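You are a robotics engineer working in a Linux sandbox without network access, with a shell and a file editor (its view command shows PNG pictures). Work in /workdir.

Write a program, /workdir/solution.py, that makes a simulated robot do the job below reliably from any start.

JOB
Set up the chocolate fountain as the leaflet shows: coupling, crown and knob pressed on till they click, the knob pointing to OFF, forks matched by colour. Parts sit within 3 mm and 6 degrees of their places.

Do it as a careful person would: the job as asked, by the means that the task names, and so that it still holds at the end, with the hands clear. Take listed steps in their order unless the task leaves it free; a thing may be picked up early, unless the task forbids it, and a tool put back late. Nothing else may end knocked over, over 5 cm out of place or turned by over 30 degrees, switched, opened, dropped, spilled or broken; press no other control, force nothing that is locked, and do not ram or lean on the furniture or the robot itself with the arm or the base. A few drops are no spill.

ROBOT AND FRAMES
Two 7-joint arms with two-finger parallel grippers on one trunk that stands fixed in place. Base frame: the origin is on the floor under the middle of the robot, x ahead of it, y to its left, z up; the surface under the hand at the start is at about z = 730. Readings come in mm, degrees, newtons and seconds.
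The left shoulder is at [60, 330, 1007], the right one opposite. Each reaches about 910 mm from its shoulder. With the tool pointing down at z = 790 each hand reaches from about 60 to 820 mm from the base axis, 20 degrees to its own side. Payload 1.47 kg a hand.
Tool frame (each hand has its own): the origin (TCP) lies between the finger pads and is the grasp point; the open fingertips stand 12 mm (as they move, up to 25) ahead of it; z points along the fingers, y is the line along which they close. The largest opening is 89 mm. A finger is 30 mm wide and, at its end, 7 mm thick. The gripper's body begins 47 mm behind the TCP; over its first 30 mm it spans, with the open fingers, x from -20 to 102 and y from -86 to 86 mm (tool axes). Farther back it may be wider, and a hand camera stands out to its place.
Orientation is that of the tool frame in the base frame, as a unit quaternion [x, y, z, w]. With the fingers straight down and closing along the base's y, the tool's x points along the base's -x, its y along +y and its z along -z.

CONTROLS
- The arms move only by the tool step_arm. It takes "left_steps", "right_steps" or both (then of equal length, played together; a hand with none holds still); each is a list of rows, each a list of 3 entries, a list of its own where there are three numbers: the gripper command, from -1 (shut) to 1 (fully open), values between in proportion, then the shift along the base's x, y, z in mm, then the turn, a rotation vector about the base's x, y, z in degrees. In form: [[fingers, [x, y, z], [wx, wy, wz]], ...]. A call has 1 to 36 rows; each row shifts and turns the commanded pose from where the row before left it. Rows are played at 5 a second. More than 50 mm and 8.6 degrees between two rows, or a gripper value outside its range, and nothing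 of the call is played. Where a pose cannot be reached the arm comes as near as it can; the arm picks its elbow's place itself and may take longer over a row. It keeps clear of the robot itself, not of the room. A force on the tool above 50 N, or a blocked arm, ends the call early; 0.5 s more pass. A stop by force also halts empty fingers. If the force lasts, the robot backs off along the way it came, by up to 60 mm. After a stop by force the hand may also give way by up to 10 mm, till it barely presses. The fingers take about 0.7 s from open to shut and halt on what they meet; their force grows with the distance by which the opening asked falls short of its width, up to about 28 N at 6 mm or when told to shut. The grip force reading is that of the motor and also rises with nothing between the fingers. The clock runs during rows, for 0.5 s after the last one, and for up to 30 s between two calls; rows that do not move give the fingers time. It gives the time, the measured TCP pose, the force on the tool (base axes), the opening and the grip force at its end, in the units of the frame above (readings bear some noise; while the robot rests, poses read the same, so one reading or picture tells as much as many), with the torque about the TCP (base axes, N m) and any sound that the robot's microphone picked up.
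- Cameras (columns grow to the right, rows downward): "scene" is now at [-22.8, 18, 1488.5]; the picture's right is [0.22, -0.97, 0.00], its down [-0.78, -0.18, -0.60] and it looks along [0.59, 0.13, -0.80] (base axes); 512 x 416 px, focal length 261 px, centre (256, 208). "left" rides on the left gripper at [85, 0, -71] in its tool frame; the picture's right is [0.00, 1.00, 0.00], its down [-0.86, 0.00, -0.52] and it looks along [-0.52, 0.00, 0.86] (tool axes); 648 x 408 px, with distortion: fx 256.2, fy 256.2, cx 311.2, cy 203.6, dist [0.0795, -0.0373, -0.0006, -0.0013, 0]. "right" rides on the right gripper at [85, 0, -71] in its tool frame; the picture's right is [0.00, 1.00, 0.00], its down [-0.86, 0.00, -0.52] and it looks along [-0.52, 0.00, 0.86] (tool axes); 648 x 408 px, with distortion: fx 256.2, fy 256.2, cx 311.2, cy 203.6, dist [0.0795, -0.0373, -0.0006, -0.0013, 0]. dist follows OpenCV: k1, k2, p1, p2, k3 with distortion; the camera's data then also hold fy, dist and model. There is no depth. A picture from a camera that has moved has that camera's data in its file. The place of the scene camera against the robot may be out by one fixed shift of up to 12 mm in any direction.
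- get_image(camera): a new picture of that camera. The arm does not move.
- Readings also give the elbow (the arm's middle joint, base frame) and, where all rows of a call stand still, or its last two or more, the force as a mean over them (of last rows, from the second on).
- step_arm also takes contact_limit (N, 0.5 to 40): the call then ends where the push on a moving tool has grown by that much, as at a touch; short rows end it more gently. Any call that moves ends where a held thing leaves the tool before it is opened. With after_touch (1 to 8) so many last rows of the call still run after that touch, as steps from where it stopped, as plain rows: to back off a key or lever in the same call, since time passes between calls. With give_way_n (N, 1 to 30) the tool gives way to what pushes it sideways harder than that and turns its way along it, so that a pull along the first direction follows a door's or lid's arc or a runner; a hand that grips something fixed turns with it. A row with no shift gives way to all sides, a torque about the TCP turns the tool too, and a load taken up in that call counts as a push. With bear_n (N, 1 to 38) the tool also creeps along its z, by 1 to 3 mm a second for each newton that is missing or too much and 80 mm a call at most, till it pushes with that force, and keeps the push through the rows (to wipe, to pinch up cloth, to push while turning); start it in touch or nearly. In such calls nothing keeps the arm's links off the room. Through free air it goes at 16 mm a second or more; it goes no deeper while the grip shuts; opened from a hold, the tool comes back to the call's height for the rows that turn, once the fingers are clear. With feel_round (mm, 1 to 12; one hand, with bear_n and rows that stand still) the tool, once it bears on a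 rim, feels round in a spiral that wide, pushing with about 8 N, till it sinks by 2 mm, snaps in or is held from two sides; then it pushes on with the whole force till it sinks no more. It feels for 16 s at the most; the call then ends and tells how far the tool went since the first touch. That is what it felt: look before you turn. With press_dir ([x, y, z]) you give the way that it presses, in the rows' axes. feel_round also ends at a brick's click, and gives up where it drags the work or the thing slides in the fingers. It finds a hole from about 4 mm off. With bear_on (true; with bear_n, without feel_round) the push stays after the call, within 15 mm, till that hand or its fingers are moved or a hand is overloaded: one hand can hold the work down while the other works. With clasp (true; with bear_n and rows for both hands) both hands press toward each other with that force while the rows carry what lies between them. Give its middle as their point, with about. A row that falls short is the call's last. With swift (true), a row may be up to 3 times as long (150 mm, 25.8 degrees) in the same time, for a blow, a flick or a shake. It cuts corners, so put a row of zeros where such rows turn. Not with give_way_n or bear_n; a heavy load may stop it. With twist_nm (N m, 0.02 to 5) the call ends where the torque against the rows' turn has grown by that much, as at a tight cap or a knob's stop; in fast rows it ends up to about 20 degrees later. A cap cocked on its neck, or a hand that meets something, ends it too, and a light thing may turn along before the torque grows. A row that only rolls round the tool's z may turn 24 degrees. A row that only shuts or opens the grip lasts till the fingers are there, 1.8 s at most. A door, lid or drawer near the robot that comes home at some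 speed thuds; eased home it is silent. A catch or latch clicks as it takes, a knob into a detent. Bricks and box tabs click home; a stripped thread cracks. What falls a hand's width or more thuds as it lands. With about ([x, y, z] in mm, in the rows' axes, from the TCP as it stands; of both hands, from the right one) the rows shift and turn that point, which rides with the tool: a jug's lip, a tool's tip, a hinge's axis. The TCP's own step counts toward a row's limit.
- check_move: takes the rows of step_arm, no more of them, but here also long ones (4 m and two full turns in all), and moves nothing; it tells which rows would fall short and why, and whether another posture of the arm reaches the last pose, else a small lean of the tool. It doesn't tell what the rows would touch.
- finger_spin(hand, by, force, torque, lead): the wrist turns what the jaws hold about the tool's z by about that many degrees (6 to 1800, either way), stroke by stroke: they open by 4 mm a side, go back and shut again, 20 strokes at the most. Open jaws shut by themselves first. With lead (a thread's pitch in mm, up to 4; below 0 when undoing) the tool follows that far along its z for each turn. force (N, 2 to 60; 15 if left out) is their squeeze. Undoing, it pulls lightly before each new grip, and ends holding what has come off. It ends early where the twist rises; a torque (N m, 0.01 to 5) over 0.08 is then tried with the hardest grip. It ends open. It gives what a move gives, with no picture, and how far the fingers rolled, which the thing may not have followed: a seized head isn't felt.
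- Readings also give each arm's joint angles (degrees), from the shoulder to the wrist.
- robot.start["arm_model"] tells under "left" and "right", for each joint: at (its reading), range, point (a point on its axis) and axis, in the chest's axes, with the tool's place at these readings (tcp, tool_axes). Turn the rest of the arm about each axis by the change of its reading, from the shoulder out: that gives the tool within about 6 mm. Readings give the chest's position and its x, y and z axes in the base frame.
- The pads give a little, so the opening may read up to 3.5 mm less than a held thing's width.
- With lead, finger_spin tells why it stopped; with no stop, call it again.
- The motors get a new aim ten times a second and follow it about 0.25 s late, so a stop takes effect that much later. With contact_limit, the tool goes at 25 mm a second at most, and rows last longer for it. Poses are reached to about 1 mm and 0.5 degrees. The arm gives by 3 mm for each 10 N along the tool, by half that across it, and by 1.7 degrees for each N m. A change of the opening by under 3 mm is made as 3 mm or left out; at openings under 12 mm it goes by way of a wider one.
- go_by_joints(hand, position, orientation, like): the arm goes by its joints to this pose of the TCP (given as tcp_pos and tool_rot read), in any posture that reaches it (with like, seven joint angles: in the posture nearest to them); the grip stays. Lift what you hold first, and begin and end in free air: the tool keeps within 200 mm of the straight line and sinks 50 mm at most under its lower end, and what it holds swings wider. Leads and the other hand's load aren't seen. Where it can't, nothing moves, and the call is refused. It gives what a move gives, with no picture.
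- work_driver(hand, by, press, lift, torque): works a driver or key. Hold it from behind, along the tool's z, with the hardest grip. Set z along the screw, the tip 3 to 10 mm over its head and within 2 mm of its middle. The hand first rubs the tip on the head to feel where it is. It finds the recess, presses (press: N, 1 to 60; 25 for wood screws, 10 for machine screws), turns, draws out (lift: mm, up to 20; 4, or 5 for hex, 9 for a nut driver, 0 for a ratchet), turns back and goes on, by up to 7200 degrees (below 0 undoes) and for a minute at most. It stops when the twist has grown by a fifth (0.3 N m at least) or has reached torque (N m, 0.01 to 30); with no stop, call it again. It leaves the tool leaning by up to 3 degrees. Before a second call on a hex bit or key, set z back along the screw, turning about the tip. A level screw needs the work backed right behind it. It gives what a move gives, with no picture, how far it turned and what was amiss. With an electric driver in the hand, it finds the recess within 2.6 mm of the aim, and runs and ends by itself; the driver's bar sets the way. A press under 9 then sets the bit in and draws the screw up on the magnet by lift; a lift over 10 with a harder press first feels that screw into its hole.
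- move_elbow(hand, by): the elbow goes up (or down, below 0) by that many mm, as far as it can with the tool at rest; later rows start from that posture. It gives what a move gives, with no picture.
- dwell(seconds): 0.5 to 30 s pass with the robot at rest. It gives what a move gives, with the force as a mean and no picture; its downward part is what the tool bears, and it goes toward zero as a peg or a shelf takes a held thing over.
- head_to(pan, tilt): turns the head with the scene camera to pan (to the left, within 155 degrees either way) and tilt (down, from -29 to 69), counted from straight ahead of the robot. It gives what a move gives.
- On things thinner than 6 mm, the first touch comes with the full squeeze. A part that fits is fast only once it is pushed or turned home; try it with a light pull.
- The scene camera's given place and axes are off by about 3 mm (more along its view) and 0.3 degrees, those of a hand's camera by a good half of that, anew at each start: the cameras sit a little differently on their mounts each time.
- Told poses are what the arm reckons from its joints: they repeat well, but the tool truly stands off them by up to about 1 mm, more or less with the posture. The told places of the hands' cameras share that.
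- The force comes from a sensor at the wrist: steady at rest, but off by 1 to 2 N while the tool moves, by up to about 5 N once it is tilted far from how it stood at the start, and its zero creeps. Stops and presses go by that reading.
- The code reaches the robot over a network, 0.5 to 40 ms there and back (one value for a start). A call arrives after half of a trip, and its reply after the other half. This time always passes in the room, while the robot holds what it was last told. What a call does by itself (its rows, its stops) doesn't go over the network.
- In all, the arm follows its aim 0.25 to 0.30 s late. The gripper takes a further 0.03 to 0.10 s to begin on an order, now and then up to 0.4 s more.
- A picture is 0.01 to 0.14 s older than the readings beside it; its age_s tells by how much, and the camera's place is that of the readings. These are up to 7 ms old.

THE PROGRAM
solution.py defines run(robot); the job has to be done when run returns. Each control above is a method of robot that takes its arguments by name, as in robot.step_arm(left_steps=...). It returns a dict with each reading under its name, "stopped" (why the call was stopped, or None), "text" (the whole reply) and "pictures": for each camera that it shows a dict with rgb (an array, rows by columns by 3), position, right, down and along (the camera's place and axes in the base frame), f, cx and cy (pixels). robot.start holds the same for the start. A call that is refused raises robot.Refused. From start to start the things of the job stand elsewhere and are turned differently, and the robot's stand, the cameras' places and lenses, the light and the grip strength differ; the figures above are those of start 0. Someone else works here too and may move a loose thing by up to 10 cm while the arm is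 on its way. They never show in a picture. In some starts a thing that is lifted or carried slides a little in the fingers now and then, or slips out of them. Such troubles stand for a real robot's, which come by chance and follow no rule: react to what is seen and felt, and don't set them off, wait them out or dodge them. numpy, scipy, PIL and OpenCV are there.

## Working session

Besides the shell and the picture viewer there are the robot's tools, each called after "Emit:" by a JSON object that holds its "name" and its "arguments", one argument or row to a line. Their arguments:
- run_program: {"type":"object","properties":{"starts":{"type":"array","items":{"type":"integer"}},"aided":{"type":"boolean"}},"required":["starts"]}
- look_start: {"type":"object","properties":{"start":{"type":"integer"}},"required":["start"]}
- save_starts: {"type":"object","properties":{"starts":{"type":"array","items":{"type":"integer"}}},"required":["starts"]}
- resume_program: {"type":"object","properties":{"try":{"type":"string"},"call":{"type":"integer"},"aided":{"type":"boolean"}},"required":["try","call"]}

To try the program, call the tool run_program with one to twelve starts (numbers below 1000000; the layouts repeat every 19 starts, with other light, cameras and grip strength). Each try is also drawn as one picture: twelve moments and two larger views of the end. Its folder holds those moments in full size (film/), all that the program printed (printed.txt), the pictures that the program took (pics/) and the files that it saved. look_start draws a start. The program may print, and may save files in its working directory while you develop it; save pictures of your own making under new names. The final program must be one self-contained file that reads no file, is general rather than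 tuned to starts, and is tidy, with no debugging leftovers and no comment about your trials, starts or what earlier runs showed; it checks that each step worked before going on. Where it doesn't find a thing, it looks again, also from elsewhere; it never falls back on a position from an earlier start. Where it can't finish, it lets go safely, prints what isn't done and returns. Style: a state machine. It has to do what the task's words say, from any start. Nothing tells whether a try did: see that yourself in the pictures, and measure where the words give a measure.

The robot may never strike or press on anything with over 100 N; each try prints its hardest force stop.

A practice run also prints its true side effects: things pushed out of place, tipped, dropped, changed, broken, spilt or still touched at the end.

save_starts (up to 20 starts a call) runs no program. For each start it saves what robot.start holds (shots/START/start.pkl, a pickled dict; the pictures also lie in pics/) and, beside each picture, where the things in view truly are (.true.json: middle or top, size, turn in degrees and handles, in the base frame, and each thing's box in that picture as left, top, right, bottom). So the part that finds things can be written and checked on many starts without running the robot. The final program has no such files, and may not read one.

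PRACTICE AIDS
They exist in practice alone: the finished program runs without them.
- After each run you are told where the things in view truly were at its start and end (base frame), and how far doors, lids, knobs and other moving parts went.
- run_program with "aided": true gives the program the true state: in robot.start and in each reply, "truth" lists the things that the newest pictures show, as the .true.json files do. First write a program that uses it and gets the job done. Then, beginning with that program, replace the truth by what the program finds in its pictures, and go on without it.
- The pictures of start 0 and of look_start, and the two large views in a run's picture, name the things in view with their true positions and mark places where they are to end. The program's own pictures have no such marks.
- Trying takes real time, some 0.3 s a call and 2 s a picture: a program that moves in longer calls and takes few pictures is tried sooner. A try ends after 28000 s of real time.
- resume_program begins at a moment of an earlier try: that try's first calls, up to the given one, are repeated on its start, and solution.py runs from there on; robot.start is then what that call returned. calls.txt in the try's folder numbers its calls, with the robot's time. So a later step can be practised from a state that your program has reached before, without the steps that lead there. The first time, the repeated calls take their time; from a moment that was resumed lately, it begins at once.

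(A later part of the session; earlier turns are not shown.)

```bash
cd /workdir; cat src/a_shapes.py
```

```text
"""Sets up the chocolate fountain as its leaflet shows.

The hand cameras find each part by fitting its known shape to the edges in the pictures.
A state machine takes the parts in the leaflet's order through the states
FIND, PICK, CARRY, SEAT, PRESS and CHECK, and goes back to FIND when a step has failed.
Lengths are in mm, angles in degrees, forces in N.
"""
import re
from contextlib import suppress
from dataclasses import dataclass, field
from enum import Enum, auto
from functools import cache, cached_property
from itertools import permutations

import cv2
import numpy as np
from scipy.spatial.transform import Rotation

UP = np.array([0.0, 0.0, 1.0])
TABLE = 730.0
BOARD_HEIGHT = 10.0


# ---------------------------------------------------------------- poses

def unit(v):
    v = np.asarray(v, float)
    return v / (np.linalg.norm(v, axis=-1, keepdims=True) + 1e-12)


def turn(axis, degrees):
    return Rotation.from_rotvec(unit(axis) * degrees, degrees=True).as_matrix()


def yaw(degrees):
    return turn(UP, degrees)


def pitch(degrees):
    return turn([0, 1, 0], degrees)


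def angle_between(a, b):
    return np.degrees(np.arccos(np.clip(unit(a) @ unit(b), -1, 1)))


def turn_onto(a, b):
    """The shortest turn that takes direction a to direction b."""
    axis = np.cross(unit(a), unit(b))
    return turn(axis if np.linalg.norm(axis) > 1e-9 else [0, 1, 0], angle_between(a, b))


def heading(v):
    return np.degrees(np.arctan2(v[1], v[0]))


def wrap(degrees):
    return (degrees + 180) % 360 - 180


class Pose:
    """A place p and axes R. Calling it takes points from its own frame to the outer one."""

    def __init__(self, p=(0, 0, 0), R=None):
        self.p = np.array(p, float)
        self.R = np.eye(3) if R is None else R

    def __call__(self, points):
        return np.asarray(points, float) @ self.R.T + self.p

    def __matmul__(self, other):
        return Pose(self(other.p), self.R @ other.R)

    def local(self, points):
        return (np.asarray(points, float) - self.p) @ self.R

    def inverse(self):
        return Pose(-self.p @ self.R, self.R.T)

    def shifted(self, by):
        return Pose(self.p + by, self.R)

    def turned(self, R, about):
        return Pose(about + R @ (self.p - about), R @ self.R)

    @property
    def axis(self):
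        return self.R[:, 2]

    @property
    def tilt(self):
        return angle_between(self.axis, UP)


# ---------------------------------------------------------------- shapes

class Shape:
    """What fitting and planning ask of a solid, all in the solid's own frame."""

    middle = np.zeros(3)
    reach = 0.0

    def distance(self, points):
        """Signed distance from each point to the surface."""
        raise NotImplementedError

    def edges(self, eye):
        """Points, tangents and weights of the edges that face the eye."""
        raise NotImplementedError

    def tops(self, pose, places):
        """The level of the posed solid's top over each place; far below where there is none."""
        points = places * [1, 1, 0] + UP * (pose(self.middle)[2] + self.reach)
        for _ in range(30):
            points[:, 2] -= np.maximum(self.distance(pose.local(points)), 0)
        return points[:, 2]

    def hides(self, points, eye):
        """For each point, whether the solid stands between it and the eye."""
        ray = unit(eye - points)
        nearest = ((self.middle - points) * ray).sum(1)
        miss = np.linalg.norm(points + nearest[:, None] * ray - self.middle, axis=1)
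        near = np.flatnonzero((miss < self.reach) & (nearest > -self.reach))
        hidden = np.zeros(len(points), bool)
        travelled = np.maximum(nearest[near] - self.reach, 1.2)
        for _ in range(30):
            if not len(near):
                break
            gap = self.distance(points[near] + travelled[:, None] * ray[near])
            hidden[near[gap < -0.3]] = True
            travelled = travelled + np.maximum(gap, 1.2)
            going = (gap >= -0.3) & (travelled < nearest[near] + self.reach)
            near, travelled = near[going], travelled[going]
        return hidden


class Lathe(Shape):
    """A solid of revolution about z, given by its (radius, height) section, anticlockwise."""

    CELL, MARGIN = 0.25, 12.0
    EDGE_POINTS, FACE_POINTS = 40, 12

    def __init__(self, *section):
        self.section = np.array(section, float)
        self.radius, self.height = self.section.max(0)
        self.middle = UP * self.height / 2
        self.reach = np.hypot(self.radius, self.height / 2)
        self.sides = np.roll(self.section, -1, 0) - self.section
        self.normals = unit(self.sides[:, ::-1] * [1, -1])

    @cached_property
    def distances(self):
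        width = int((self.radius + self.MARGIN) / self.CELL)
        solid = np.zeros((int((self.height + 2 * self.MARGIN) / self.CELL), 2 * width), np.uint8)
        for side in (1, -1):
            corners = (self.section * [side, 1] + [0, self.MARGIN]) / self.CELL + [width, 0]
            cv2.fillPoly(solid, [np.round(corners).astype(np.int32)], 1)
        outside, inside = (cv2.distanceTransform(m, cv2.DIST_L2, 5) for m in (1 - solid, solid))
        return (outside - np.maximum(inside - 1, 0))[:, width:] * self.CELL

    def distance(self, points):
        rows, columns = self.distances.shape
        r = np.hypot(points[..., 0], points[..., 1]) / self.CELL
        z = (points[..., 2] + self.MARGIN) / self.CELL
        i, j = np.clip(z, 0, rows - 1), np.minimum(r, columns - 1)
        beyond = np.hypot(z - i, r - j) * self.CELL
        return self.distances[(i + 0.5).astype(int), (j + 0.5).astype(int)] + beyond

    @cached_property
    def rims(self):
        """Points on the circular edges, their tangents and the normals of the faces at either side."""
        rows = []
        for k, (r, z) in enumerate(self.section):
            if r > 0:
                count = int(np.clip(2.2 * r, 12, 64))
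                a = (np.arange(count) + k / 3) * 2 * np.pi / count
                out = np.c_[np.cos(a), np.sin(a), 0 * a]
                faces = [n[0] * out + n[1] * UP for n in self.normals[[k - 1, k]]]
                rows.append([r * out + z * UP, np.cross(UP, out), *faces])
        return [np.vstack(column) for column in zip(*rows)]

    def edges(self, eye):
        points, tangents, before, after = self.rims
        front = [(face * (eye - points)).sum(1) > 0 for face in (before, after)]
        crease = np.clip(1.5 * (1 - (before * after).sum(1)), 0, 1) / 2
        weights = np.where(front[0] != front[1], 1.0, front[0] * crease)
        parts = [(points, tangents, weights)]
        bearing, away = np.arctan2(eye[1], eye[0]), np.hypot(eye[0], eye[1]) + 1e-9
        for (r, z), side, (outward, upward) in zip(self.section, self.sides, self.normals):
            cosine = (r - upward * (eye[2] - z) / max(outward, 1e-9)) / away
            if outward > 0.1 and abs(cosine) < 1:
                for a in bearing + np.arccos(cosine) * np.array([1, -1]):
                    out = np.array([np.cos(a), np.sin(a), 0])
                    start, run = r * out + z * UP, side[0] * out + side[1] * UP
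                    across = np.linalg.norm(np.cross(run, unit(eye - start)))
                    parts.append(line(start, start + run, int(across / 2.5)))
        return joined(parts)

    @cached_property
    def skin(self):
        """Evenly spread surface points and their normals."""
        area = np.cumsum(np.linalg.norm(self.sides, axis=1) * (self.section + self.sides / 2)[:, 0])
        share = np.interp((np.arange(400) + 0.5) / 400, np.r_[0, area / area[-1]], np.arange(len(area) + 1))
        k = share.astype(int)
        r, z = (self.section[k] + (share - k)[:, None] * self.sides[k]).T
        a = 2.39996 * np.arange(len(k))
        out = np.c_[np.cos(a), np.sin(a), 0 * a]
        return r[:, None] * out + z[:, None] * UP, self.normals[k, :1] * out + self.normals[k, 1:] * UP

    @cached_property
    def looks(self):
        """How it looks from 0, 5, ... 180 degrees off its axis toward x, counted from its middle.

        For each such eye, as columns: points on the visible edges, points a little along them, and points that face it.
        """
        looks = []
        for polar in range(0, 181, 5):
            eye = self.middle + 280 * pitch(polar)[:, 2]
            (points, tangents, weights), (skin, normals) = self.edges(eye), self.skin
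            facing = np.maximum((normals * unit(eye - skin)).sum(1), 0) ** 4
            rim = drawn(weights * ~self.hides(points, eye), self.EDGE_POINTS)
            face = drawn(facing * ~self.hides(skin, eye), self.FACE_POINTS)
            rows = np.vstack([points[rim], points[rim] + tangents[rim], skin[face]]) - self.middle
            looks.append(np.vstack([rows.T, np.ones(len(rows))]))
        return np.array(looks, np.float32)

    @cached_property
    def lying_tilts(self):
        """The tilts at which the solid can lie on its side: along the long sides of its hull."""
        hull = cv2.convexHull(self.section.astype(np.float32))[:, 0]
        sides = np.roll(hull, -1, 0) - hull
        return [90 - np.degrees(np.arctan2(dr, dz)) for dr, dz in sides if dz > 0.3 * self.height]

    def lowest(self, R):
        """The point that is lowest when the solid is turned by R."""
        points = np.outer(self.section[:, 0], -unit(R[2] * [1, 1, 0])) + np.outer(self.section[:, 1], UP)
        return points[(points @ R[2]).argmin()]

    def resting(self, middle, R, level):
        """The pose with its middle over the given one and its lowest point at the level."""
        return Pose([*(middle - R @ self.middle)[:2], level - R[2] @ self.lowest(R)], R)


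class Block(Shape):
    """A box between two corners; only its top shows edges, short of the rounded corners."""

    def __init__(self, low, high):
        self.low, self.high = np.array(low, float), np.array(high, float)
        self.middle, self.half = (self.low + self.high) / 2, (self.high - self.low) / 2
        self.reach = np.linalg.norm(self.half)

    def distance(self, points):
        over = np.abs(points - self.middle) - self.half
        return np.linalg.norm(np.maximum(over, 0), axis=-1) + np.minimum(over.max(-1), 0)

    def edges(self, eye):
        parts = []
        for k in (0, 1):
            along = np.eye(3)[1 - k] * max(self.half[1 - k] - 15, 5)
            for out in np.eye(3)[k] * [[1], [-1]]:
                top = self.middle + (out + UP) * self.half
                level = top - 2 * UP * self.half if out @ (eye - top) > 0 else top
                parts.append(line(level - along, level + along, int(self.half[1 - k] / 4)))
        return joined(parts)


class Group(Shape):
    """Several solids, each at its own place."""

    def __init__(self, *members):
        self.members = [(shape, np.array(place, float)) for shape, place in members]
        self.middle = self.members[0][0].middle + self.members[0][1]
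        self.reach = max(np.linalg.norm(s.middle + p - self.middle) + s.reach for s, p in self.members)

    def distance(self, points):
        return np.min([shape.distance(points - place) for shape, place in self.members], axis=0)

    def edges(self, eye):
        found = [(shape.edges(eye - place), place) for shape, place in self.members]
        return joined([(points + place, *rest) for (points, *rest), place in found])

    def hides(self, points, eye):
        return np.any([shape.hides(points - place, eye - place) for shape, place in self.members], axis=0)


def line(start, end, count):
    start, end = np.array(start, float), np.array(end, float)
    points = start + (np.arange(count)[:, None] + 0.5) / max(count, 1) * (end - start)
    return points, np.tile(unit(end - start), (count, 1)), np.ones(count)


def drawn(weights, count):
    """So many indices, spread evenly by weight."""
    return np.searchsorted(np.cumsum(weights), (np.arange(count) + 0.5) / count * weights.sum())


def joined(parts):
    points, tangents, weights = (np.concatenate(column) for column in zip(*parts))
    return points[weights > 0.1], tangents[weights > 0.1], weights[weights > 0.1]


# ---------------------------------------------------------------- the things of the job

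def tier(rim, collar):
    knee = (rim + collar) / 2 + 1
    return Lathe((collar - 4, 15), (knee, 9), (rim - 2, 0), (rim, 0), (rim, 2.5), (knee, 13), (collar, 18),
                 (collar, 26), (collar - 4, 26))


CUP = Lathe((0, 0), (23, 0), (27.5, 37), (24.8, 37), (24, 28), (0, 28))
FORK = Lathe((0, 0), (1.5, 0), (1.5, 73), (3, 73), (6, 80), (6, 117), (4, 121), (0, 121))
HANDLE = (74, 121)               # the coloured stretch of a fork
FORK_LYING = 88                  # its tilt on a level top
TUBE = Lathe((4.5, 20), (8, 20), (8, 62), (9.5, 62), (9.5, 72), (8, 72), (4.5, 67))
TUBES = [(12, 130), (50, 96), (50, -96), (12, -130)]
WELLS = [(-61.6, 113.3), (-61.6, -113.3)]
STEM = (-93, 0)
PEG = (0, -95, 0)                # where the auger stands on its board
RACK = 130                       # how far back on their board the forks stand
FORK_COLOURS = ("green", "blue", "yellow", "red")

# The base's frame stands on the table under the drive shaft: x to the back, y to the left.
BASE = Group((Block((-115, -150, 0), (70, 150, 20)), (0, 0, 0)),
             (Lathe((0, 20), (52, 20), (52, 66), (41, 66), (38.5, 63.5), (38.5, 60), (3.7, 60), (3.7, 72), (0, 72)),
              (0, 0, 0)),
             (Lathe((0, 20), (3, 20), (3, 31), (0, 31)), (*STEM, 0)),
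             *[(Lathe((0, 19), (24.6, 19), (24.6, 20), (0, 20)), (*well, 0)) for well in WELLS],
             *[(TUBE, (*tube, 0)) for tube in TUBES])
TIER_BOARD = Group((Block((-155, -130, 0), (155, 130, BOARD_HEIGHT)), (0, 0, 0)))
FORK_BOARD = Group((Block((-155, -125, 0), (155, 125, BOARD_HEIGHT)), (0, 0, 0)),
                   (Block((-15, -112, 0), (15, 112, 40)), (RACK, 0, BOARD_HEIGHT)))
LEAFLET = Block((0, -225, 0), (100, 225, 335))


@dataclass(eq=False)
class Part:
    name: str
    shape: Lathe
    colour: str
    bands: list                  # where it may be gripped: lowest and highest level, and the width there
    seat: tuple                  # its origin when assembled, in the base's frame
    travel: float                # how far it slides down onto its seat
    press: tuple = None          # if it clicks on: the level of its top and the opening to press there with
    drag: float = 0.0            # the friction that it meets on the way down
    pose: Pose = None
    placed: bool = False
    host: "Part" = None          # for a fork that was in the way, the fork in whose tube it waits
    ghosts: list = field(default_factory=list)      # places where a close look didn't show it

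    def lose(self, place):
        """Notes that the part isn't at the place where it seemed to be."""
        self.ghosts.append(place)
        self.pose = None

    @property
    def middle(self):
        return self.pose(self.shape.middle)

    @property
    def target(self):
        return (self.host or self).seat

    @property
    def lift(self):
        """How far it has to rise to be clear of what it stands on or in."""
        return 62.0 if self.shape is FORK else 28.0

    @property
    def most_short(self):
        """How far above its seat it may be let go."""
        return self.travel / 2 if self.press else 2.0

    @property
    def most_left(self):
        """How far above its seat it may seem to stop without having caught on something."""
        return self.travel - 3 if self.press else 35.0 if self.shape is FORK else 6.0

    @property
    def most_off(self):
        """How far its middle may seem to be from its place; a fork leans in its tube."""
        return 6.0 if self.shape is FORK else 3.0


def parts_of_leaflet():
    """The parts in the order in which the leaflet puts them on."""
    knob = Lathe((0, 0), (14.4, 0), (14.4, 17), (13.6, 18), (0, 18))
    coupling = Lathe((0, 12), (4.2, 12), (4.2, 2), (6.3, 0), (10.5, 0), (10.5, 14), (3.6, 14), (3.6, 28), (0, 28))
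    basin = Lathe((12, 0), (38, 0), (38, 6), (78, 27), (78, 39), (75, 39), (74, 29), (37, 9), (37, 4.5), (29, 4.5),
                  (29, 19), (26, 17), (26, 4.5), (12, 4.5))
    auger = Lathe((0, 0), (11, 0), (11, 100), (5, 100), (5, 106), (2.7, 112), (0, 112))
    tower = Lathe((14.5, 0), (25, 0), (25, 47), (22, 47), (22, 76), (19, 76), (19, 105), (16, 105), (16, 125),
                  (12.5, 125), (12.5, 2))
    crown = Lathe((18.5, 0), (20, 0), (20, 9), (22.4, 9), (22.4, 18), (15, 18), (12, 15), (12, 9), (16.5, 9), (16.5, 2))
    return [
        Part("knob", knob, "white", [(0, 18, 28.8)], (*STEM, 20), 11, press=(18, 0)),
        Part("coupling", coupling, "black", [(0, 14, 21)], (0, 0, 60), 12, press=(28, 0), drag=8),
        Part("basin", basin, "steel", [(7, 19, 58)], (0, 0, 60), 28),
        Part("auger", auger, "white", [(55, 100, 22)], (0, 0, 74), 14),
        Part("tower", tower, "steel", [(105, 125, 32), (76, 105, 38)], (0, 0, 64.5), 122),
        Part("large tier", tier(58, 26.5), "steel", [(18, 26, 53)], (0, 0, 96.5), 93),
        Part("middle tier", tier(48, 23.5), "steel", [(18, 26, 47)], (0, 0, 125), 65),
        Part("small tier", tier(38, 20.5), "steel", [(18, 26, 41)], (0, 0, 153.5), 36),
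        Part("crown", crown, "steel", [(9, 18, 44.8)], (0, 0, 181.5), 8, press=(18, 30)),
        Part("raspberries", CUP, "any", [(25, 37, 55)], (*WELLS[0], 9), 11),
        Part("marshmallows", CUP, "any", [(25, 37, 55)], (*WELLS[1], 9), 11),
        *[Part(f"{colour} fork", FORK, colour, [(82, 117, 12)], None, 52) for colour in FORK_COLOURS],
    ]
```

```bash
cd /workdir; cat src/b_vision.py
```

```text
# ---------------------------------------------------------------- pictures

CAMERA = np.array([85.0, 0.0, -71.0])


def fingertip(opening):
    """How far the fingertips stand ahead of the TCP; the fingers swing on 55 mm links."""
    return np.sqrt(55 ** 2 - (opening / 2 - 9) ** 2) - 30


def corners(x, y, z):
    return np.array(np.meshgrid(x, y, z), float).reshape(3, -1).T


@dataclass
class Calibration:
    """A hand camera's offset from its mount (camera axes) and how warm it shows wood."""
    shift: np.ndarray = field(default_factory=lambda: np.zeros(3))
    warmth: float = 0.6


class Picture:
    """A hand camera's picture, freed of lens distortion."""

    BINS = 8

    def __init__(self, data, tool, opening, calibration):
        self.tool, self.opening, self.calibration = tool, opening, calibration
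        self.focal = np.array([data["f"], data.get("fy", data["f"])])
        self.centre = np.array([data["cx"], data["cy"]])
        axes = np.array([data["right"], data["down"], data["along"]], float).T
        self.camera = Pose(tool(CAMERA) + axes @ calibration.shift, axes)
        self.eye = self.camera.p
        self.lens = np.array([[self.focal[0], 0, self.centre[0]], [0, self.focal[1], self.centre[1]], [0, 0, 1]])
        self.size = np.array(data["rgb"].shape[1::-1])
        u, v = cv2.initUndistortRectifyMap(self.lens, np.array(data.get("dist", [0] * 5), float), None, self.lens,
                                           tuple(self.size), cv2.CV_32FC1)
        self.valid = np.pad(((u > 2) & (v > 2) & (u < self.size[0] - 3) & (v < self.size[1] - 16))[2:-2, 2:-2], 2)
        sharp = cv2.remap(data["rgb"], u, v, cv2.INTER_CUBIC, borderMode=cv2.BORDER_REPLICATE)
        self.rgb = cv2.GaussianBlur(sharp.astype(np.float32), (0, 0), 0.6)

    def project(self, points):
        q = self.camera.local(points)
        return q[..., :2] / np.maximum(q[..., 2:], 1) * self.focal + self.centre

    def ray(self, pixels):
        flat = (np.asarray(pixels, float) - self.centre) / self.focal
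        return unit(np.concatenate([flat, np.ones_like(flat[..., :1])], -1) @ self.camera.R.T)

    def on_level(self, pixels, height):
        ray = self.ray(pixels)
        return self.eye + ray * (height - self.eye[2]) / np.minimum(ray[..., 2:], -1e-3)

    def cells(self, pixels):
        return tuple(np.clip(pixels[..., k] + 0.5, 0, int(self.size[k]) - 1).astype(int) for k in (1, 0))

    def at(self, layer, pixels):
        return layer[self.cells(pixels)]

    def share(self, colour, pixels):
        return self.at(self.colours[colour], pixels).astype(np.float32)

    @cached_property
    def fingers(self):
        """The pixels that the camera's own fingers cover."""
        mask = np.zeros(self.valid.shape, np.uint8)
        gap, tip = self.opening / 2, fingertip(self.opening)
        solids = [corners([-15, 16], [gap, gap + 7.5], [tip - 42, tip - 1]),
                  corners([-10, 9], [gap + 2, gap + 13], [tip - 45, tip - 7]),
                  np.vstack([corners([-16, 18], [gap + 4, gap + 14], [tip - 55, tip - 41]),
                             corners([-16, 16], [0.7 * gap + 5, 0.6 * gap + 48], [tip - 75, tip - 74])])]
        for solid in solids:
            for side in (1, -1):
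                hull = cv2.convexHull(self.project(self.tool(solid * [1, side, 1])).astype(np.int32))
                cv2.fillConvexPoly(mask, hull, 1)
        return cv2.dilate(mask, np.ones((3, 3))) > 0

    def shows(self, points, others=()):
        """For each point, whether it is in the picture and behind neither a finger nor another thing."""
        pixels = self.project(points)
        between = np.abs(self.tool.local(points)[..., 1]) < self.opening / 2 - 0.5
        seen = self.at(self.valid, pixels) & (between | ~self.at(self.fingers, pixels))
        for shape, pose in others:
            seen[seen] = ~shape.hides(pose.local(points[seen]), pose.local(self.eye))
        return seen

    @property
    def chroma(self):
        """Warmth (red against blue) and greenness (green against the other two) of each pixel."""
        r, g, b = np.log(cv2.GaussianBlur(self.rgb, (0, 0), 0.7) + 4).transpose(2, 0, 1)
        return r - b, g - (r + b) / 2

    @cached_property
    def colours(self):
        """For each colour, how well each pixel matches it, from 0 to 1."""
        warm, green = self.chroma
        warm = warm - (self.calibration.warmth - 0.55)
        wood = ramp(warm, 0.22, 0.40) * ramp(green, -0.25, -0.12) * ramp(green, 0.36, 0.24)
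        light = self.rgb.mean(2) + 4
        light = light / np.percentile(light[wood > 0.5], 70) if (wood > 0.5).sum() > 500 else light / 110
        plain = (1 - wood) * ramp(np.abs(green), 0.3, 0.15) * ramp(warm, -0.5, -0.3)
        red = ramp(green, -0.2, -0.35) * ramp(warm, 0.2, 0.4)
        layers = dict(wood=wood, light=light, steel=plain, white=plain * ramp(light, 0.5, 0.9),
                      black=np.maximum(plain * ramp(light, 0.8, 0.45), ramp(light, 0.3, 0.15)),
                      red=red, blue=ramp(warm, -0.55, -0.8), any=1 - wood,
                      yellow=ramp(green, 0.25, 0.4) * ramp(warm, 0.6, 0.9),
                      green=ramp(green, 0.25, 0.4) * ramp(warm, 0.4, 0.1))
        return {colour: layer.astype(np.float16) for colour, layer in layers.items()}

    @cached_property
    def edge_layers(self):
        """For each of BINS directions, how clear an edge across it lies within a pixel or so, from 0 to 255."""
        level = cv2.GaussianBlur(self.rgb.mean(2), (0, 0), 1.5) + 20
        du, dv = (cv2.Sobel(self.rgb, -1, *order, scale=1 / 8) / level[..., None] for order in ((1, 0), (0, 1)))
        a, b = (du * du - dv * dv).mean(2), 2 * (du * dv).mean(2)
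        energy = np.hypot(a, b) + 1e-9
        layers = []
        for angle in np.arange(self.BINS) * 2 * np.pi / self.BINS:
            aligned = np.maximum((a * np.cos(angle) + b * np.sin(angle)) / energy, 0) ** 2
            layer = np.round(255 * aligned * clarity(np.sqrt(energy))).astype(np.uint8)
            layers.append(cv2.dilate(layer, cv2.getStructuringElement(cv2.MORPH_CROSS, (3, 3))))
        return np.dstack(layers)

    def bins(self, directions):
        """The edge layer that belongs to each normal."""
        return np.round(np.arctan2(directions[..., 1], directions[..., 0]) / np.pi * self.BINS).astype(int) % self.BINS

    def new_edges(self, others):
        """The edge layers without the edges of the fingers and of known things."""
        known = np.zeros(self.edge_layers.shape, np.uint8)
        for shape, pose in others:
            _, pixels, normals, _ = self.outline(shape, pose)
            for near in (-1, 0, 1):
                known[(*self.cells(pixels), (self.bins(normals) + near) % self.BINS)] = 1
        return self.edge_layers * (1 - cv2.dilate(known, np.ones((5, 5)))) * (self.valid & ~self.fingers)[..., None]

    def nearest_edges(self, pixels, normals, span):
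        """Offset along each normal to the likeliest edge within span pixels, and its clarity."""
        steps = np.arange(-span - 1, span + 1.1, 0.5)
        along = normals[:, ::-1] * [1, -1]
        grid = (pixels[:, None, None] + steps[:, None] * normals[:, None, None]
                + np.array([-1, 0, 1])[:, None, None] * along[:, None, None]).astype(np.float32)
        flat = grid.reshape(-1, len(steps), 2)
        strip = cv2.remap(self.rgb, flat[..., 0], flat[..., 1], cv2.INTER_LINEAR, borderMode=cv2.BORDER_REPLICATE)
        strip = strip.reshape(len(pixels), 3, len(steps), 3).mean(1)
        slope = np.sqrt(((strip[:, 2:] - strip[:, :-2]) ** 2).mean(2))
        before, here, after = slope[:, :-2], slope[:, 1:-1], slope[:, 2:]
        clear = clarity(here / (strip[:, 2:-2].mean(2) + 20)) * ((here > before) & (here >= after))
        offsets = steps[2:-2] + 0.25 * (before - after) / np.minimum(before - 2 * here + after, -1e-6)
        chosen = np.arange(len(pixels)), (clear * np.sqrt(here) * np.exp(-(steps[2:-2] / span) ** 2)).argmax(1)
        return np.clip(offsets[chosen], -span, span), clear[chosen]

    def outline(self, shape, pose, others=()):
        """The visible edge points of a posed shape, their pixels, picture normals and weights."""
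        eye = pose.local(self.eye)
        points, tangents, weights = shape.edges(eye)
        seen = self.shows(pose(points), others)
        seen[seen] = ~shape.hides(points[seen], eye)
        points, tangents = pose(points[seen]), tangents[seen] @ pose.R.T
        pixels = self.project(points)
        normals = unit(self.project(points + 0.1 * tangents) - pixels)[:, ::-1] * [1, -1]
        return points, pixels, normals, weights[seen]


def ramp(x, zero, one):
    return np.clip((x - zero) / (one - zero), 0, 1)


def clarity(contrast):
    return contrast ** 2 / (contrast ** 2 + 0.045 ** 2)


def calibrate(pictures):
    """Finds where a camera truly sits from the outline of its open fingers, and its colour cast."""
    gap = pictures[0].opening / 2 + 0.5
    rims = [([11, gap, 11.1], [-11, gap, 11.1], 10), ([-14.9, gap, 7], [-14.9, gap, -20], 14),
            ([16, gap + 3.5, 10], [16, gap + 6.5, 10], 4), ([16, gap + 6.9, 10], [16, gap + 6.9, -2], 8)]
    points, tangents, _ = joined([line(np.multiply(a, [1, side, 1]), np.multiply(b, [1, side, 1]), count)
                                  for a, b, count in rims for side in (1, -1)])
    first = pictures[0]
    pixels = first.project(first.tool(points))
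    normals = unit(first.project(first.tool(points + tangents)) - pixels)[:, ::-1] * [1, -1]
    inside = first.project(first.tool(np.outer(np.sign(points[:, 1]), [0, gap + 2, 0]) + [3, 0, 0]))
    normals *= np.sign(((pixels - inside) * normals).sum(1))[:, None]
    light = np.max([picture.rgb @ np.float32([1, 0, -0.7]) for picture in pictures], axis=0)
    slopes = [cv2.Sobel(light, -1, *order, scale=1 / 8) for order in ((1, 0), (0, 1))]
    shift = np.zeros(3)
    for spread, blur in (([6, 6, 11], 1.5), ([1, 1, 2], 0.5), ([0.2, 0.2, 0.4], 0.5)):
        shifts = shift + corners(*(np.linspace(-s, s, 17) for s in spread))
        seen = first.project(first.tool(points) - (shifts @ first.camera.R.T)[:, None]).astype(np.float32)
        rise = sum(cv2.remap(cv2.GaussianBlur(slope, (0, 0), blur), seen[..., 0], seen[..., 1], cv2.INTER_CUBIC)
                   * normals[:, k] for k, slope in enumerate(slopes))
        shift = shifts[np.sqrt(np.maximum(rise, 0)).mean(1).argmax()]
    warm, green = np.concatenate([np.array(picture.chroma)[:, picture.valid] for picture in pictures], axis=1)
    return Calibration(shift, np.percentile(warm[(warm > 0.35) & (green > 0) & (green < 0.2)], 30))


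# ---------------------------------------------------------------- fitting shapes to pictures

FREE = (20, 20, 20, 25, 25, 0.01)
STANDING = (20, 20, 0.5, 0.1, 0.1, 10)
GRIPPED, SLID = (3, 0.3, 0.4, 0.5, 1.5, 0.01), (3, 0.3, 3, 0.5, 5, 0.01)
COARSE, FINE = (6, 5, 4, 3, 2, 1.5, 1.5), (3, 2, 1.5, 1.5)


def best(*matches):
    """Of pairs of a rating and a pose, the best rated."""
    return max(matches, key=lambda match: match[0], default=(0, None))


def fit(shape, pose, pictures, slack, spans=COARSE, others=(), axes=None, expected=None, level=None):
    """Moves a shape till its edges lie on those in the pictures.

    slack tells how far it is likely to lie from the expected pose: three shifts and three
    turns, along the given axes (its own if left out). With a level, it rests on that level.
    """
    expected = expected or pose
    axes = np.kron(np.eye(2), expected.R if axes is None else axes)
    stiffness = axes @ np.diag(np.r_[slack[:3], np.radians(slack[3:])] ** -2.0) @ axes.T
    for span in spans:
        pivot = pose(shape.middle)
        rows, gaps, trust = [], [], []
        for picture in pictures:
            points, pixels, normals, weights = picture.outline(shape, pose, others)
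            if len(points) < 8:
                continue
            offsets, clear = picture.nearest_edges(pixels, normals, span)
            gain = np.stack([((picture.project(points + 0.1 * step) - pixels) * normals).sum(1) * 10
                             for step in np.eye(3)], axis=1)
            rows.append(np.hstack([gain, np.cross(points - pivot, gain)]))
            gaps.append(offsets)
            trust.append(weights * clear * min(1.0, 60 / weights.sum()))
        if not rows:
            break
        if level is not None:
            foot = pose(shape.lowest(pose.R))
            rows.append([np.r_[UP, np.cross(foot - pivot, UP)] / 4])
            gaps.append([(level - foot[2]) / 4])
            trust.append([30.0])
        rows, gaps, trust = np.vstack(rows), np.concatenate(gaps), np.concatenate(trust)
        back = np.r_[expected(shape.middle) - pivot, Rotation.from_matrix(expected.R @ pose.R.T).as_rotvec()]
        step = np.zeros(6)
        for scale in (span, span / 2, span / 3):
            weighted = rows.T * trust / (1 + ((gaps - rows @ step) / scale) ** 2)
            step = np.linalg.solve(weighted @ rows + stiffness, weighted @ gaps + stiffness @ back)
        pose = pose.turned(Rotation.from_rotvec(step[3:]).as_matrix(), pivot).shifted(step[:3])
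    return pose


def edge_support(shape, pose, pictures, others=()):
    """The share of a shape's visible edges that the pictures show, from 0 to 1."""
    found, total = 0.0, 6.0
    for picture in pictures:
        _, pixels, normals, weights = picture.outline(shape, pose, others)
        if len(pixels):
            offsets, clear = picture.nearest_edges(pixels, normals, 1.5)
            found += weights @ (clear * np.exp(-(offsets / 1.2) ** 2))
            total += weights.sum()
    return found / total


def colour_support(shape, pose, colour, pictures, others=()):
    """The share of a shape's visible surface that has its colour; steel mirrors the table at its sides."""
    found, total = 0.0, 1.0
    points, normals = shape.skin
    for picture in pictures:
        eye = pose.local(picture.eye)
        facing = (normals * unit(eye - points)).sum(1)
        if colour == "steel":
            facing *= normals @ pose.R[2] > 0.5
        seen = (facing > 0.2) & picture.shows(pose(points), others) & ~shape.hides(points, eye)
        found += facing[seen] @ picture.share(colour, picture.project(pose(points[seen])))
        total += facing[seen].sum()
    return found / total


def surround_support(shape, pose, pictures, others=()):
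    """The share of wood in a band round a shape's outline, where no known thing covers the table."""
    found, total = 6.0, 8.0
    for picture in pictures:
        pixels = picture.project(pose(shape.rims[0]))
        directions = unit(np.c_[np.cos(np.arange(24) * np.pi / 12), np.sin(np.arange(24) * np.pi / 12)])
        band = pixels[(pixels @ directions.T).argmax(0)] + 4 * directions
        seen = picture.shows(picture.on_level(band, TABLE + BOARD_HEIGHT + 2), others)
        found += picture.share("wood", band)[seen].sum()
        total += seen.sum()
    return found / total


def fruit_share(pose, pictures):
    """How much of what a cup holds is red."""
    points = pose(corners(np.linspace(-13, 13, 6), np.linspace(-13, 13, 6), [35]))
    red = [picture.share("red", picture.project(points))[picture.shows(points)] for picture in pictures]
    return np.concatenate(red).sum() / max(sum(map(len, red)), 1)


def showing_top(pose, pictures):
    """Those pictures in which a part's top faces the camera."""
    return [picture for picture in pictures if angle_between(pose.axis, picture.eye - pose.p) < 72]


def along_mark(shape, pose, pictures):
    """The knob's pose, turned about its axis till its x runs along the red mark; None if no mark shows."""
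    top = corners(*[np.arange(-13, 13.1, 0.5)] * 2, [shape.height])
    top = top[np.hypot(top[:, 0], top[:, 1]) < 12.5]
    red, pictures = np.zeros(len(top)), showing_top(pose, pictures)
    for picture in pictures:
        pixels = picture.project(pose(top)).astype(np.float32)[None]
        r, g, _ = cv2.remap(picture.rgb, pixels[..., 0], pixels[..., 1], cv2.INTER_LINEAR)[0].T
        share = (r - g) / (r + 10)
        red += (share - np.median(share)) / len(pictures)
    if red.max() < 0.2:
        return None
    weights = np.maximum(red - 0.4 * red.max(), 0)
    middle = weights @ top[:, :2] / weights.sum()
    spread = top[:, :2] - middle
    along = np.linalg.eigh(spread.T * weights @ spread)[1][:, 1]
    return pose @ Pose(R=yaw(heading(along * np.sign(along @ middle))))


def along_handle(part, pose, pictures, others):
    """A fork's pose, slid along its axis till its handle lies where the pictures show its colour."""
    slides = np.arange(-35, 36)
    points = pose(np.outer(np.arange(HANDLE[0] + slides[0], HANDLE[1] + slides[-1]), UP))
    shares = np.array([picture.share(part.colour, picture.project(points)) for picture in pictures])
    seen = np.array([picture.shows(points, others) for picture in pictures])
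    votes = (seen * (shares - shares.max(initial=0) / 3)).sum(0) * np.ones(len(points))
    return pose.shifted(pose.axis * slides[np.convolve(votes, np.ones(np.ptp(HANDLE)), "valid").argmax()])


def in_fingers(shape, pose, picture):
    """The pose of a held shape; it is taken to have slid down only if that fits clearly better."""
    axes = yaw(heading(picture.tool.R[:, 1]) - 90)
    fits = [(1.17, fit(shape, pose, [picture], GRIPPED, axes=axes))]
    fits += [(1 - by / 150, fit(shape, pose.shifted(-UP * by), [picture], SLID, axes=axes)) for by in (0, 4, 9)]
    return best(*((bonus * edge_support(shape, found, [picture]), found) for bonus, found in fits))[1]


def likeness(part, pose, pictures, others=()):
    """How much the pictures look like the part at this pose, from 0 to 1."""
    rating = edge_support(part.shape, pose, pictures, others)
    rating *= np.sqrt(colour_support(part.shape, pose, part.colour, pictures, others))
    if part.shape is CUP and (fruit_share(pose, pictures) > 0.3) != (part.name == "raspberries"):
        rating *= 0.3
    if part.name == "knob" and not along_mark(part.shape, pose, pictures):
        rating *= 0.5 if showing_top(pose, pictures) else 0.85
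    return rating * (0.85 if pose.tilt > 150 else 1)


# ---------------------------------------------------------------- searching

GRID = 4.0


def sweep(shape, R, places, picture):
    """For each place, the share of the shape's edges that the picture shows if it stands there."""
    ratings = np.zeros(len(places))
    cells = np.round(places[:, :2] / max(80, shape.reach)) @ [1000, 1]
    for cell in np.unique(cells):
        members = np.flatnonzero(cells == cell)
        pose = Pose(places[members].mean(0), R)
        points, _, normals, weights = picture.outline(shape, pose)
        every = max(len(points) // 80, 1)
        points, normals, weights = points[::every], normals[::every], weights[::every]
        pixels = picture.project(points + (places[members] - pose.p)[:, None])
        found = picture.edge_layers[(*picture.cells(pixels), picture.bins(normals))]
        ratings[members] = found @ weights / (weights.sum() + 8) / 255
    return ratings


def peaks(ratings, places, apart, count):
    """Indices of the best rated places that lie some way from each other."""
    ratings, found = ratings.copy(), []
    while len(found) < count and len(ratings) and ratings.max() > 0:
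        found.append(ratings.argmax())
        ratings[np.linalg.norm(places - places[found[-1]], axis=1) < apart] = 0
    return found


def places_in_view(picture, step, height, area):
    low, high = area
    places = corners(np.arange(low[0], high[0], step), np.arange(low[1], high[1], step), [height])
    return places[picture.at(picture.valid & ~picture.fingers, picture.project(places))]


def find_base(pictures):
    """The base's pose, from pairs of coloured rings that lie as far apart as two of its tubes."""
    guesses = []
    for picture in pictures:
        rings = []
        for colour in ("red", "yellow", "green", "blue"):
            mask = (picture.colours[colour] > 0.5) & picture.valid & ~picture.fingers
            _, _, stats, centres = cv2.connectedComponentsWithStats(mask.astype(np.uint8))
            large = [k for k in np.argsort(-stats[:, 4])[1:5] if stats[k, 4] > 25]
            rings += [picture.on_level(centres[k], TABLE + 68)[:2] for k in large]
        for k, a in enumerate(rings):
            for b in rings[:k]:
                for c, d in ((np.array(c), np.array(d)) for c in TUBES for d in TUBES):
                    if np.linalg.norm(c - d) > 100 and abs(np.linalg.norm(a - b) - np.linalg.norm(c - d)) < 8:
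                        R = yaw(heading(a - b) - heading(c - d))
                        pose = Pose(np.r_[(a + b) / 2 - R[:2, :2] @ (c + d) / 2, TABLE], R)
                        guesses.append((sweep(BASE, R, pose.p[None], picture)[0], pose))
    poses = [fit(BASE, pose, pictures, STANDING) for _, pose in sorted(guesses, key=lambda g: -g[0])[:5]]
    return best(*((edge_support(BASE, pose, pictures), pose) for pose in poses))


def find_board(shape, pictures, area):
    """Ratings and poses for a board: its outline, with wood inside that is darker than the wood outside."""
    half = shape.members[0][0].half
    border = np.vstack([corners([-1, 1], np.linspace(-0.8, 0.8, 6), [0]), corners(np.linspace(-0.8, 0.8, 6), [-1, 1], [0])])
    outward = np.trunc(border)
    guesses = []
    for picture in pictures:
        places, darker = places_in_view(picture, 4, TABLE, area), 0.0
        for point, out in zip(border * half + UP * BOARD_HEIGHT, outward):
            inner, outer = (picture.project(places + point + out * by) for by in (-7, 14))
            darker += (picture.share("light", outer) > 1.15 * picture.share("light", inner)) * picture.share("wood", inner)
        places = places[darker > 0.45 * len(border)]
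        if len(places):
            ratings = sweep(shape, np.eye(3), places, picture)
            guesses += [Pose(places[k]) for k in peaks(ratings, places, 30, 2)]
    poses = [fit(shape, pose, pictures, STANDING) for pose in guesses]
    return [(edge_support(shape, pose, pictures), pose) for pose in poses]


def forks_over(board, pictures):
    """The share of the line over a board's rack in which the pictures show handles of forks."""
    places = board(corners([RACK], np.arange(-90, 91, 4), [110]))
    return sum(plan_view(pictures, colour, places)[0].mean() for colour in FORK_COLOURS)


def plan_view(pictures, layer, places):
    """The mean of a colour layer over the pictures that show each place, and whether any does."""
    total, views = 0.0, 0.0
    for picture in pictures:
        pixels = picture.project(places)
        seen = picture.at(picture.valid & ~picture.fingers, pixels)
        total, views = total + seen * picture.share(layer, pixels), views + seen
    return total / np.maximum(views, 1), views > 0


def box_sum(layer, radius):
    return cv2.boxFilter(layer.astype(np.float32), -1, (2 * int(radius / GRID) + 1,) * 2, normalize=False)


def resting_poses(shape, tops, cells):
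    """The ways in which a shape can rest over these cells of a map of levels: rows of cell, level and axis."""
    points = shape.rims[0][::max(len(shape.rims[0]) // 70, 1)] - shape.middle
    margin = int(shape.reach / GRID) + 2
    tops = np.pad(tops, margin, mode="edge").astype(np.float32)
    steps = np.array([tops.shape[1], 1])
    tilts = sorted({*range(0, 181, 15), *np.round(shape.lying_tilts)})
    rows = []
    for azimuth in range(0, 360, 15):
        turns, levels = [yaw(azimuth) @ pitch(tilt) for tilt in tilts], []
        for R in turns:
            under = np.vstack([points, shape.lowest(R) - shape.middle]) @ R.T
            reached = ((cells + margin) @ steps)[:, None] + np.round(under[:, :2] / GRID).astype(int) @ steps
            levels.append((tops.ravel()[reached] - under[:, 2].astype(np.float32)).max(1))
        levels = np.pad(levels, ((1, 1), (0, 0)), mode="reflect")
        steady = levels[1:-1] <= np.minimum(levels[:-2], levels[2:]) + 0.02 * shape.reach + 0.5
        steady[[0, -1]] = azimuth == 0
        rows += [np.c_[cells[where], level[where], np.tile(R[:, 2], (where.sum(), 1))].astype(np.float32)
                 for R, level, where in zip(turns, levels[1:-1], steady)]
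    return np.vstack(rows)


class Finder:
    """Rates many rough poses of a part at once, each given as a row of its middle and its axis."""

    def __init__(self, part, pictures, others):
        self.part, self.pictures = part, pictures
        self.edges = [picture.new_edges(others) for picture in pictures]

    def rate(self, poses, blur):
        """For each pose, by how much the pictures show its edges more than by chance, and its colour."""
        shape, count = self.part.shape, Lathe.EDGE_POINTS
        found, coloured, views = np.zeros((3, len(poses)))
        for picture, edges in zip(self.pictures, self.edges):
            seen = np.flatnonzero(picture.shows(poses[:, :3]))
            if not len(seen):
                continue
            pixels_wide = blur * picture.focal[0] / np.median(np.linalg.norm(poses[seen, :3] - picture.eye, axis=1))
            near, chance = cv2.GaussianBlur(edges, (0, 0), pixels_wide), cv2.blur(edges, (int(4 * pixels_wide + 11) | 1,) * 2)
            telling = near.astype(np.int16) - chance
            for batch in np.array_split(seen, len(seen) // 2000 + 1):
                middles, axes = poses[batch, :3], poses[batch, 3:]
                toward = unit(picture.eye - middles)
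                across = unit(np.cross(axes, toward))
                polar = np.degrees(np.arccos(np.clip((axes * toward).sum(1), -1, 1)))
                frames = np.dstack([np.cross(across, axes), across, axes, middles - picture.eye])
                q = (picture.lens @ picture.camera.R.T @ frames).astype(np.float32) @ shape.looks[np.round(polar / 5).astype(int)]
                rim, along, face = np.split((q[:, :2] / q[:, 2:]).transpose(0, 2, 1), [count, 2 * count], axis=1)
                bins = (picture.bins(along - rim) + picture.BINS // 2) % picture.BINS
                found[batch] += telling[(*picture.cells(rim), bins)].mean(1)
                coloured[batch] += picture.share(self.part.colour, face).mean(1)
            views[seen] += 1
        return found / (views + 0.5) * np.sqrt(coloured / np.maximum(views, 1))

    def likeliest(self, poses, count):
        """The likeliest few poses that come of these rough ones when they are shaken about."""
        shape, shake = self.part.shape, np.random.default_rng(0)
        lever = np.repeat([1, shape.reach / 2], 3)
        ratings = self.rate(poses, 1.2 + shape.reach / 40)
        top = np.argsort(-ratings)[:4000]
        poses = poses[top][peaks(ratings[top], poses[top] * lever, 6 + shape.reach / 8, 100)]
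        for spread in (1.0, 0.6, 0.35) if len(poses) else []:
            tries = poses[:, None] + spread * shake.normal(size=(len(poses), 80, 6)) * [2, 2, 2, 0.08, 0.08, 0.08]
            tries[..., 3:] = unit(tries[..., 3:])
            tries[:, 0] = poses
            ratings = self.rate(tries.reshape(-1, 6), spread * (0.8 + shape.reach / 80)).reshape(len(poses), -1)
            poses, ratings = tries[range(len(poses)), ratings.argmax(1)], ratings.max(1)
        guesses = []
        for k in peaks(ratings, poses * lever, 8 + shape.reach / 4, count) if len(poses) else []:
            R = turn_onto(UP, poses[k, 3:])
            guesses.append(Pose(poses[k, :3] - R @ shape.middle, R))
        return guesses


def settle(shape, guess, pictures, others, levels):
    """Fitted poses near a guess, each with a bonus that is higher if it touches one of the levels or is steady on it."""
    middle = guess(shape.middle)
    fits = [(0.94, fit(shape, guess, pictures, FREE, others=others))]
    tilt = min(0, FORK_LYING if shape is FORK else 180, key=lambda tilt: abs(tilt - guess.tilt))
    R = turn_onto(guess.axis, yaw(heading(guess.axis)) @ pitch(tilt)[:, 2]) @ guess.R
    for level in levels:
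        touching, steady = shape.resting(middle, guess.R, level), shape.resting(middle, R, level)
        if abs(touching(shape.middle) - middle)[2] < 8:
            fits.append((1.0, fit(shape, touching, pictures, FREE, others=others, level=level)))
        if abs(steady(shape.middle) - middle)[2] < 12 and abs(tilt - guess.tilt) < 25:
            fits.append((1.08, fit(shape, steady, pictures, STANDING, others=others, axes=np.eye(3))))
    return fits
```

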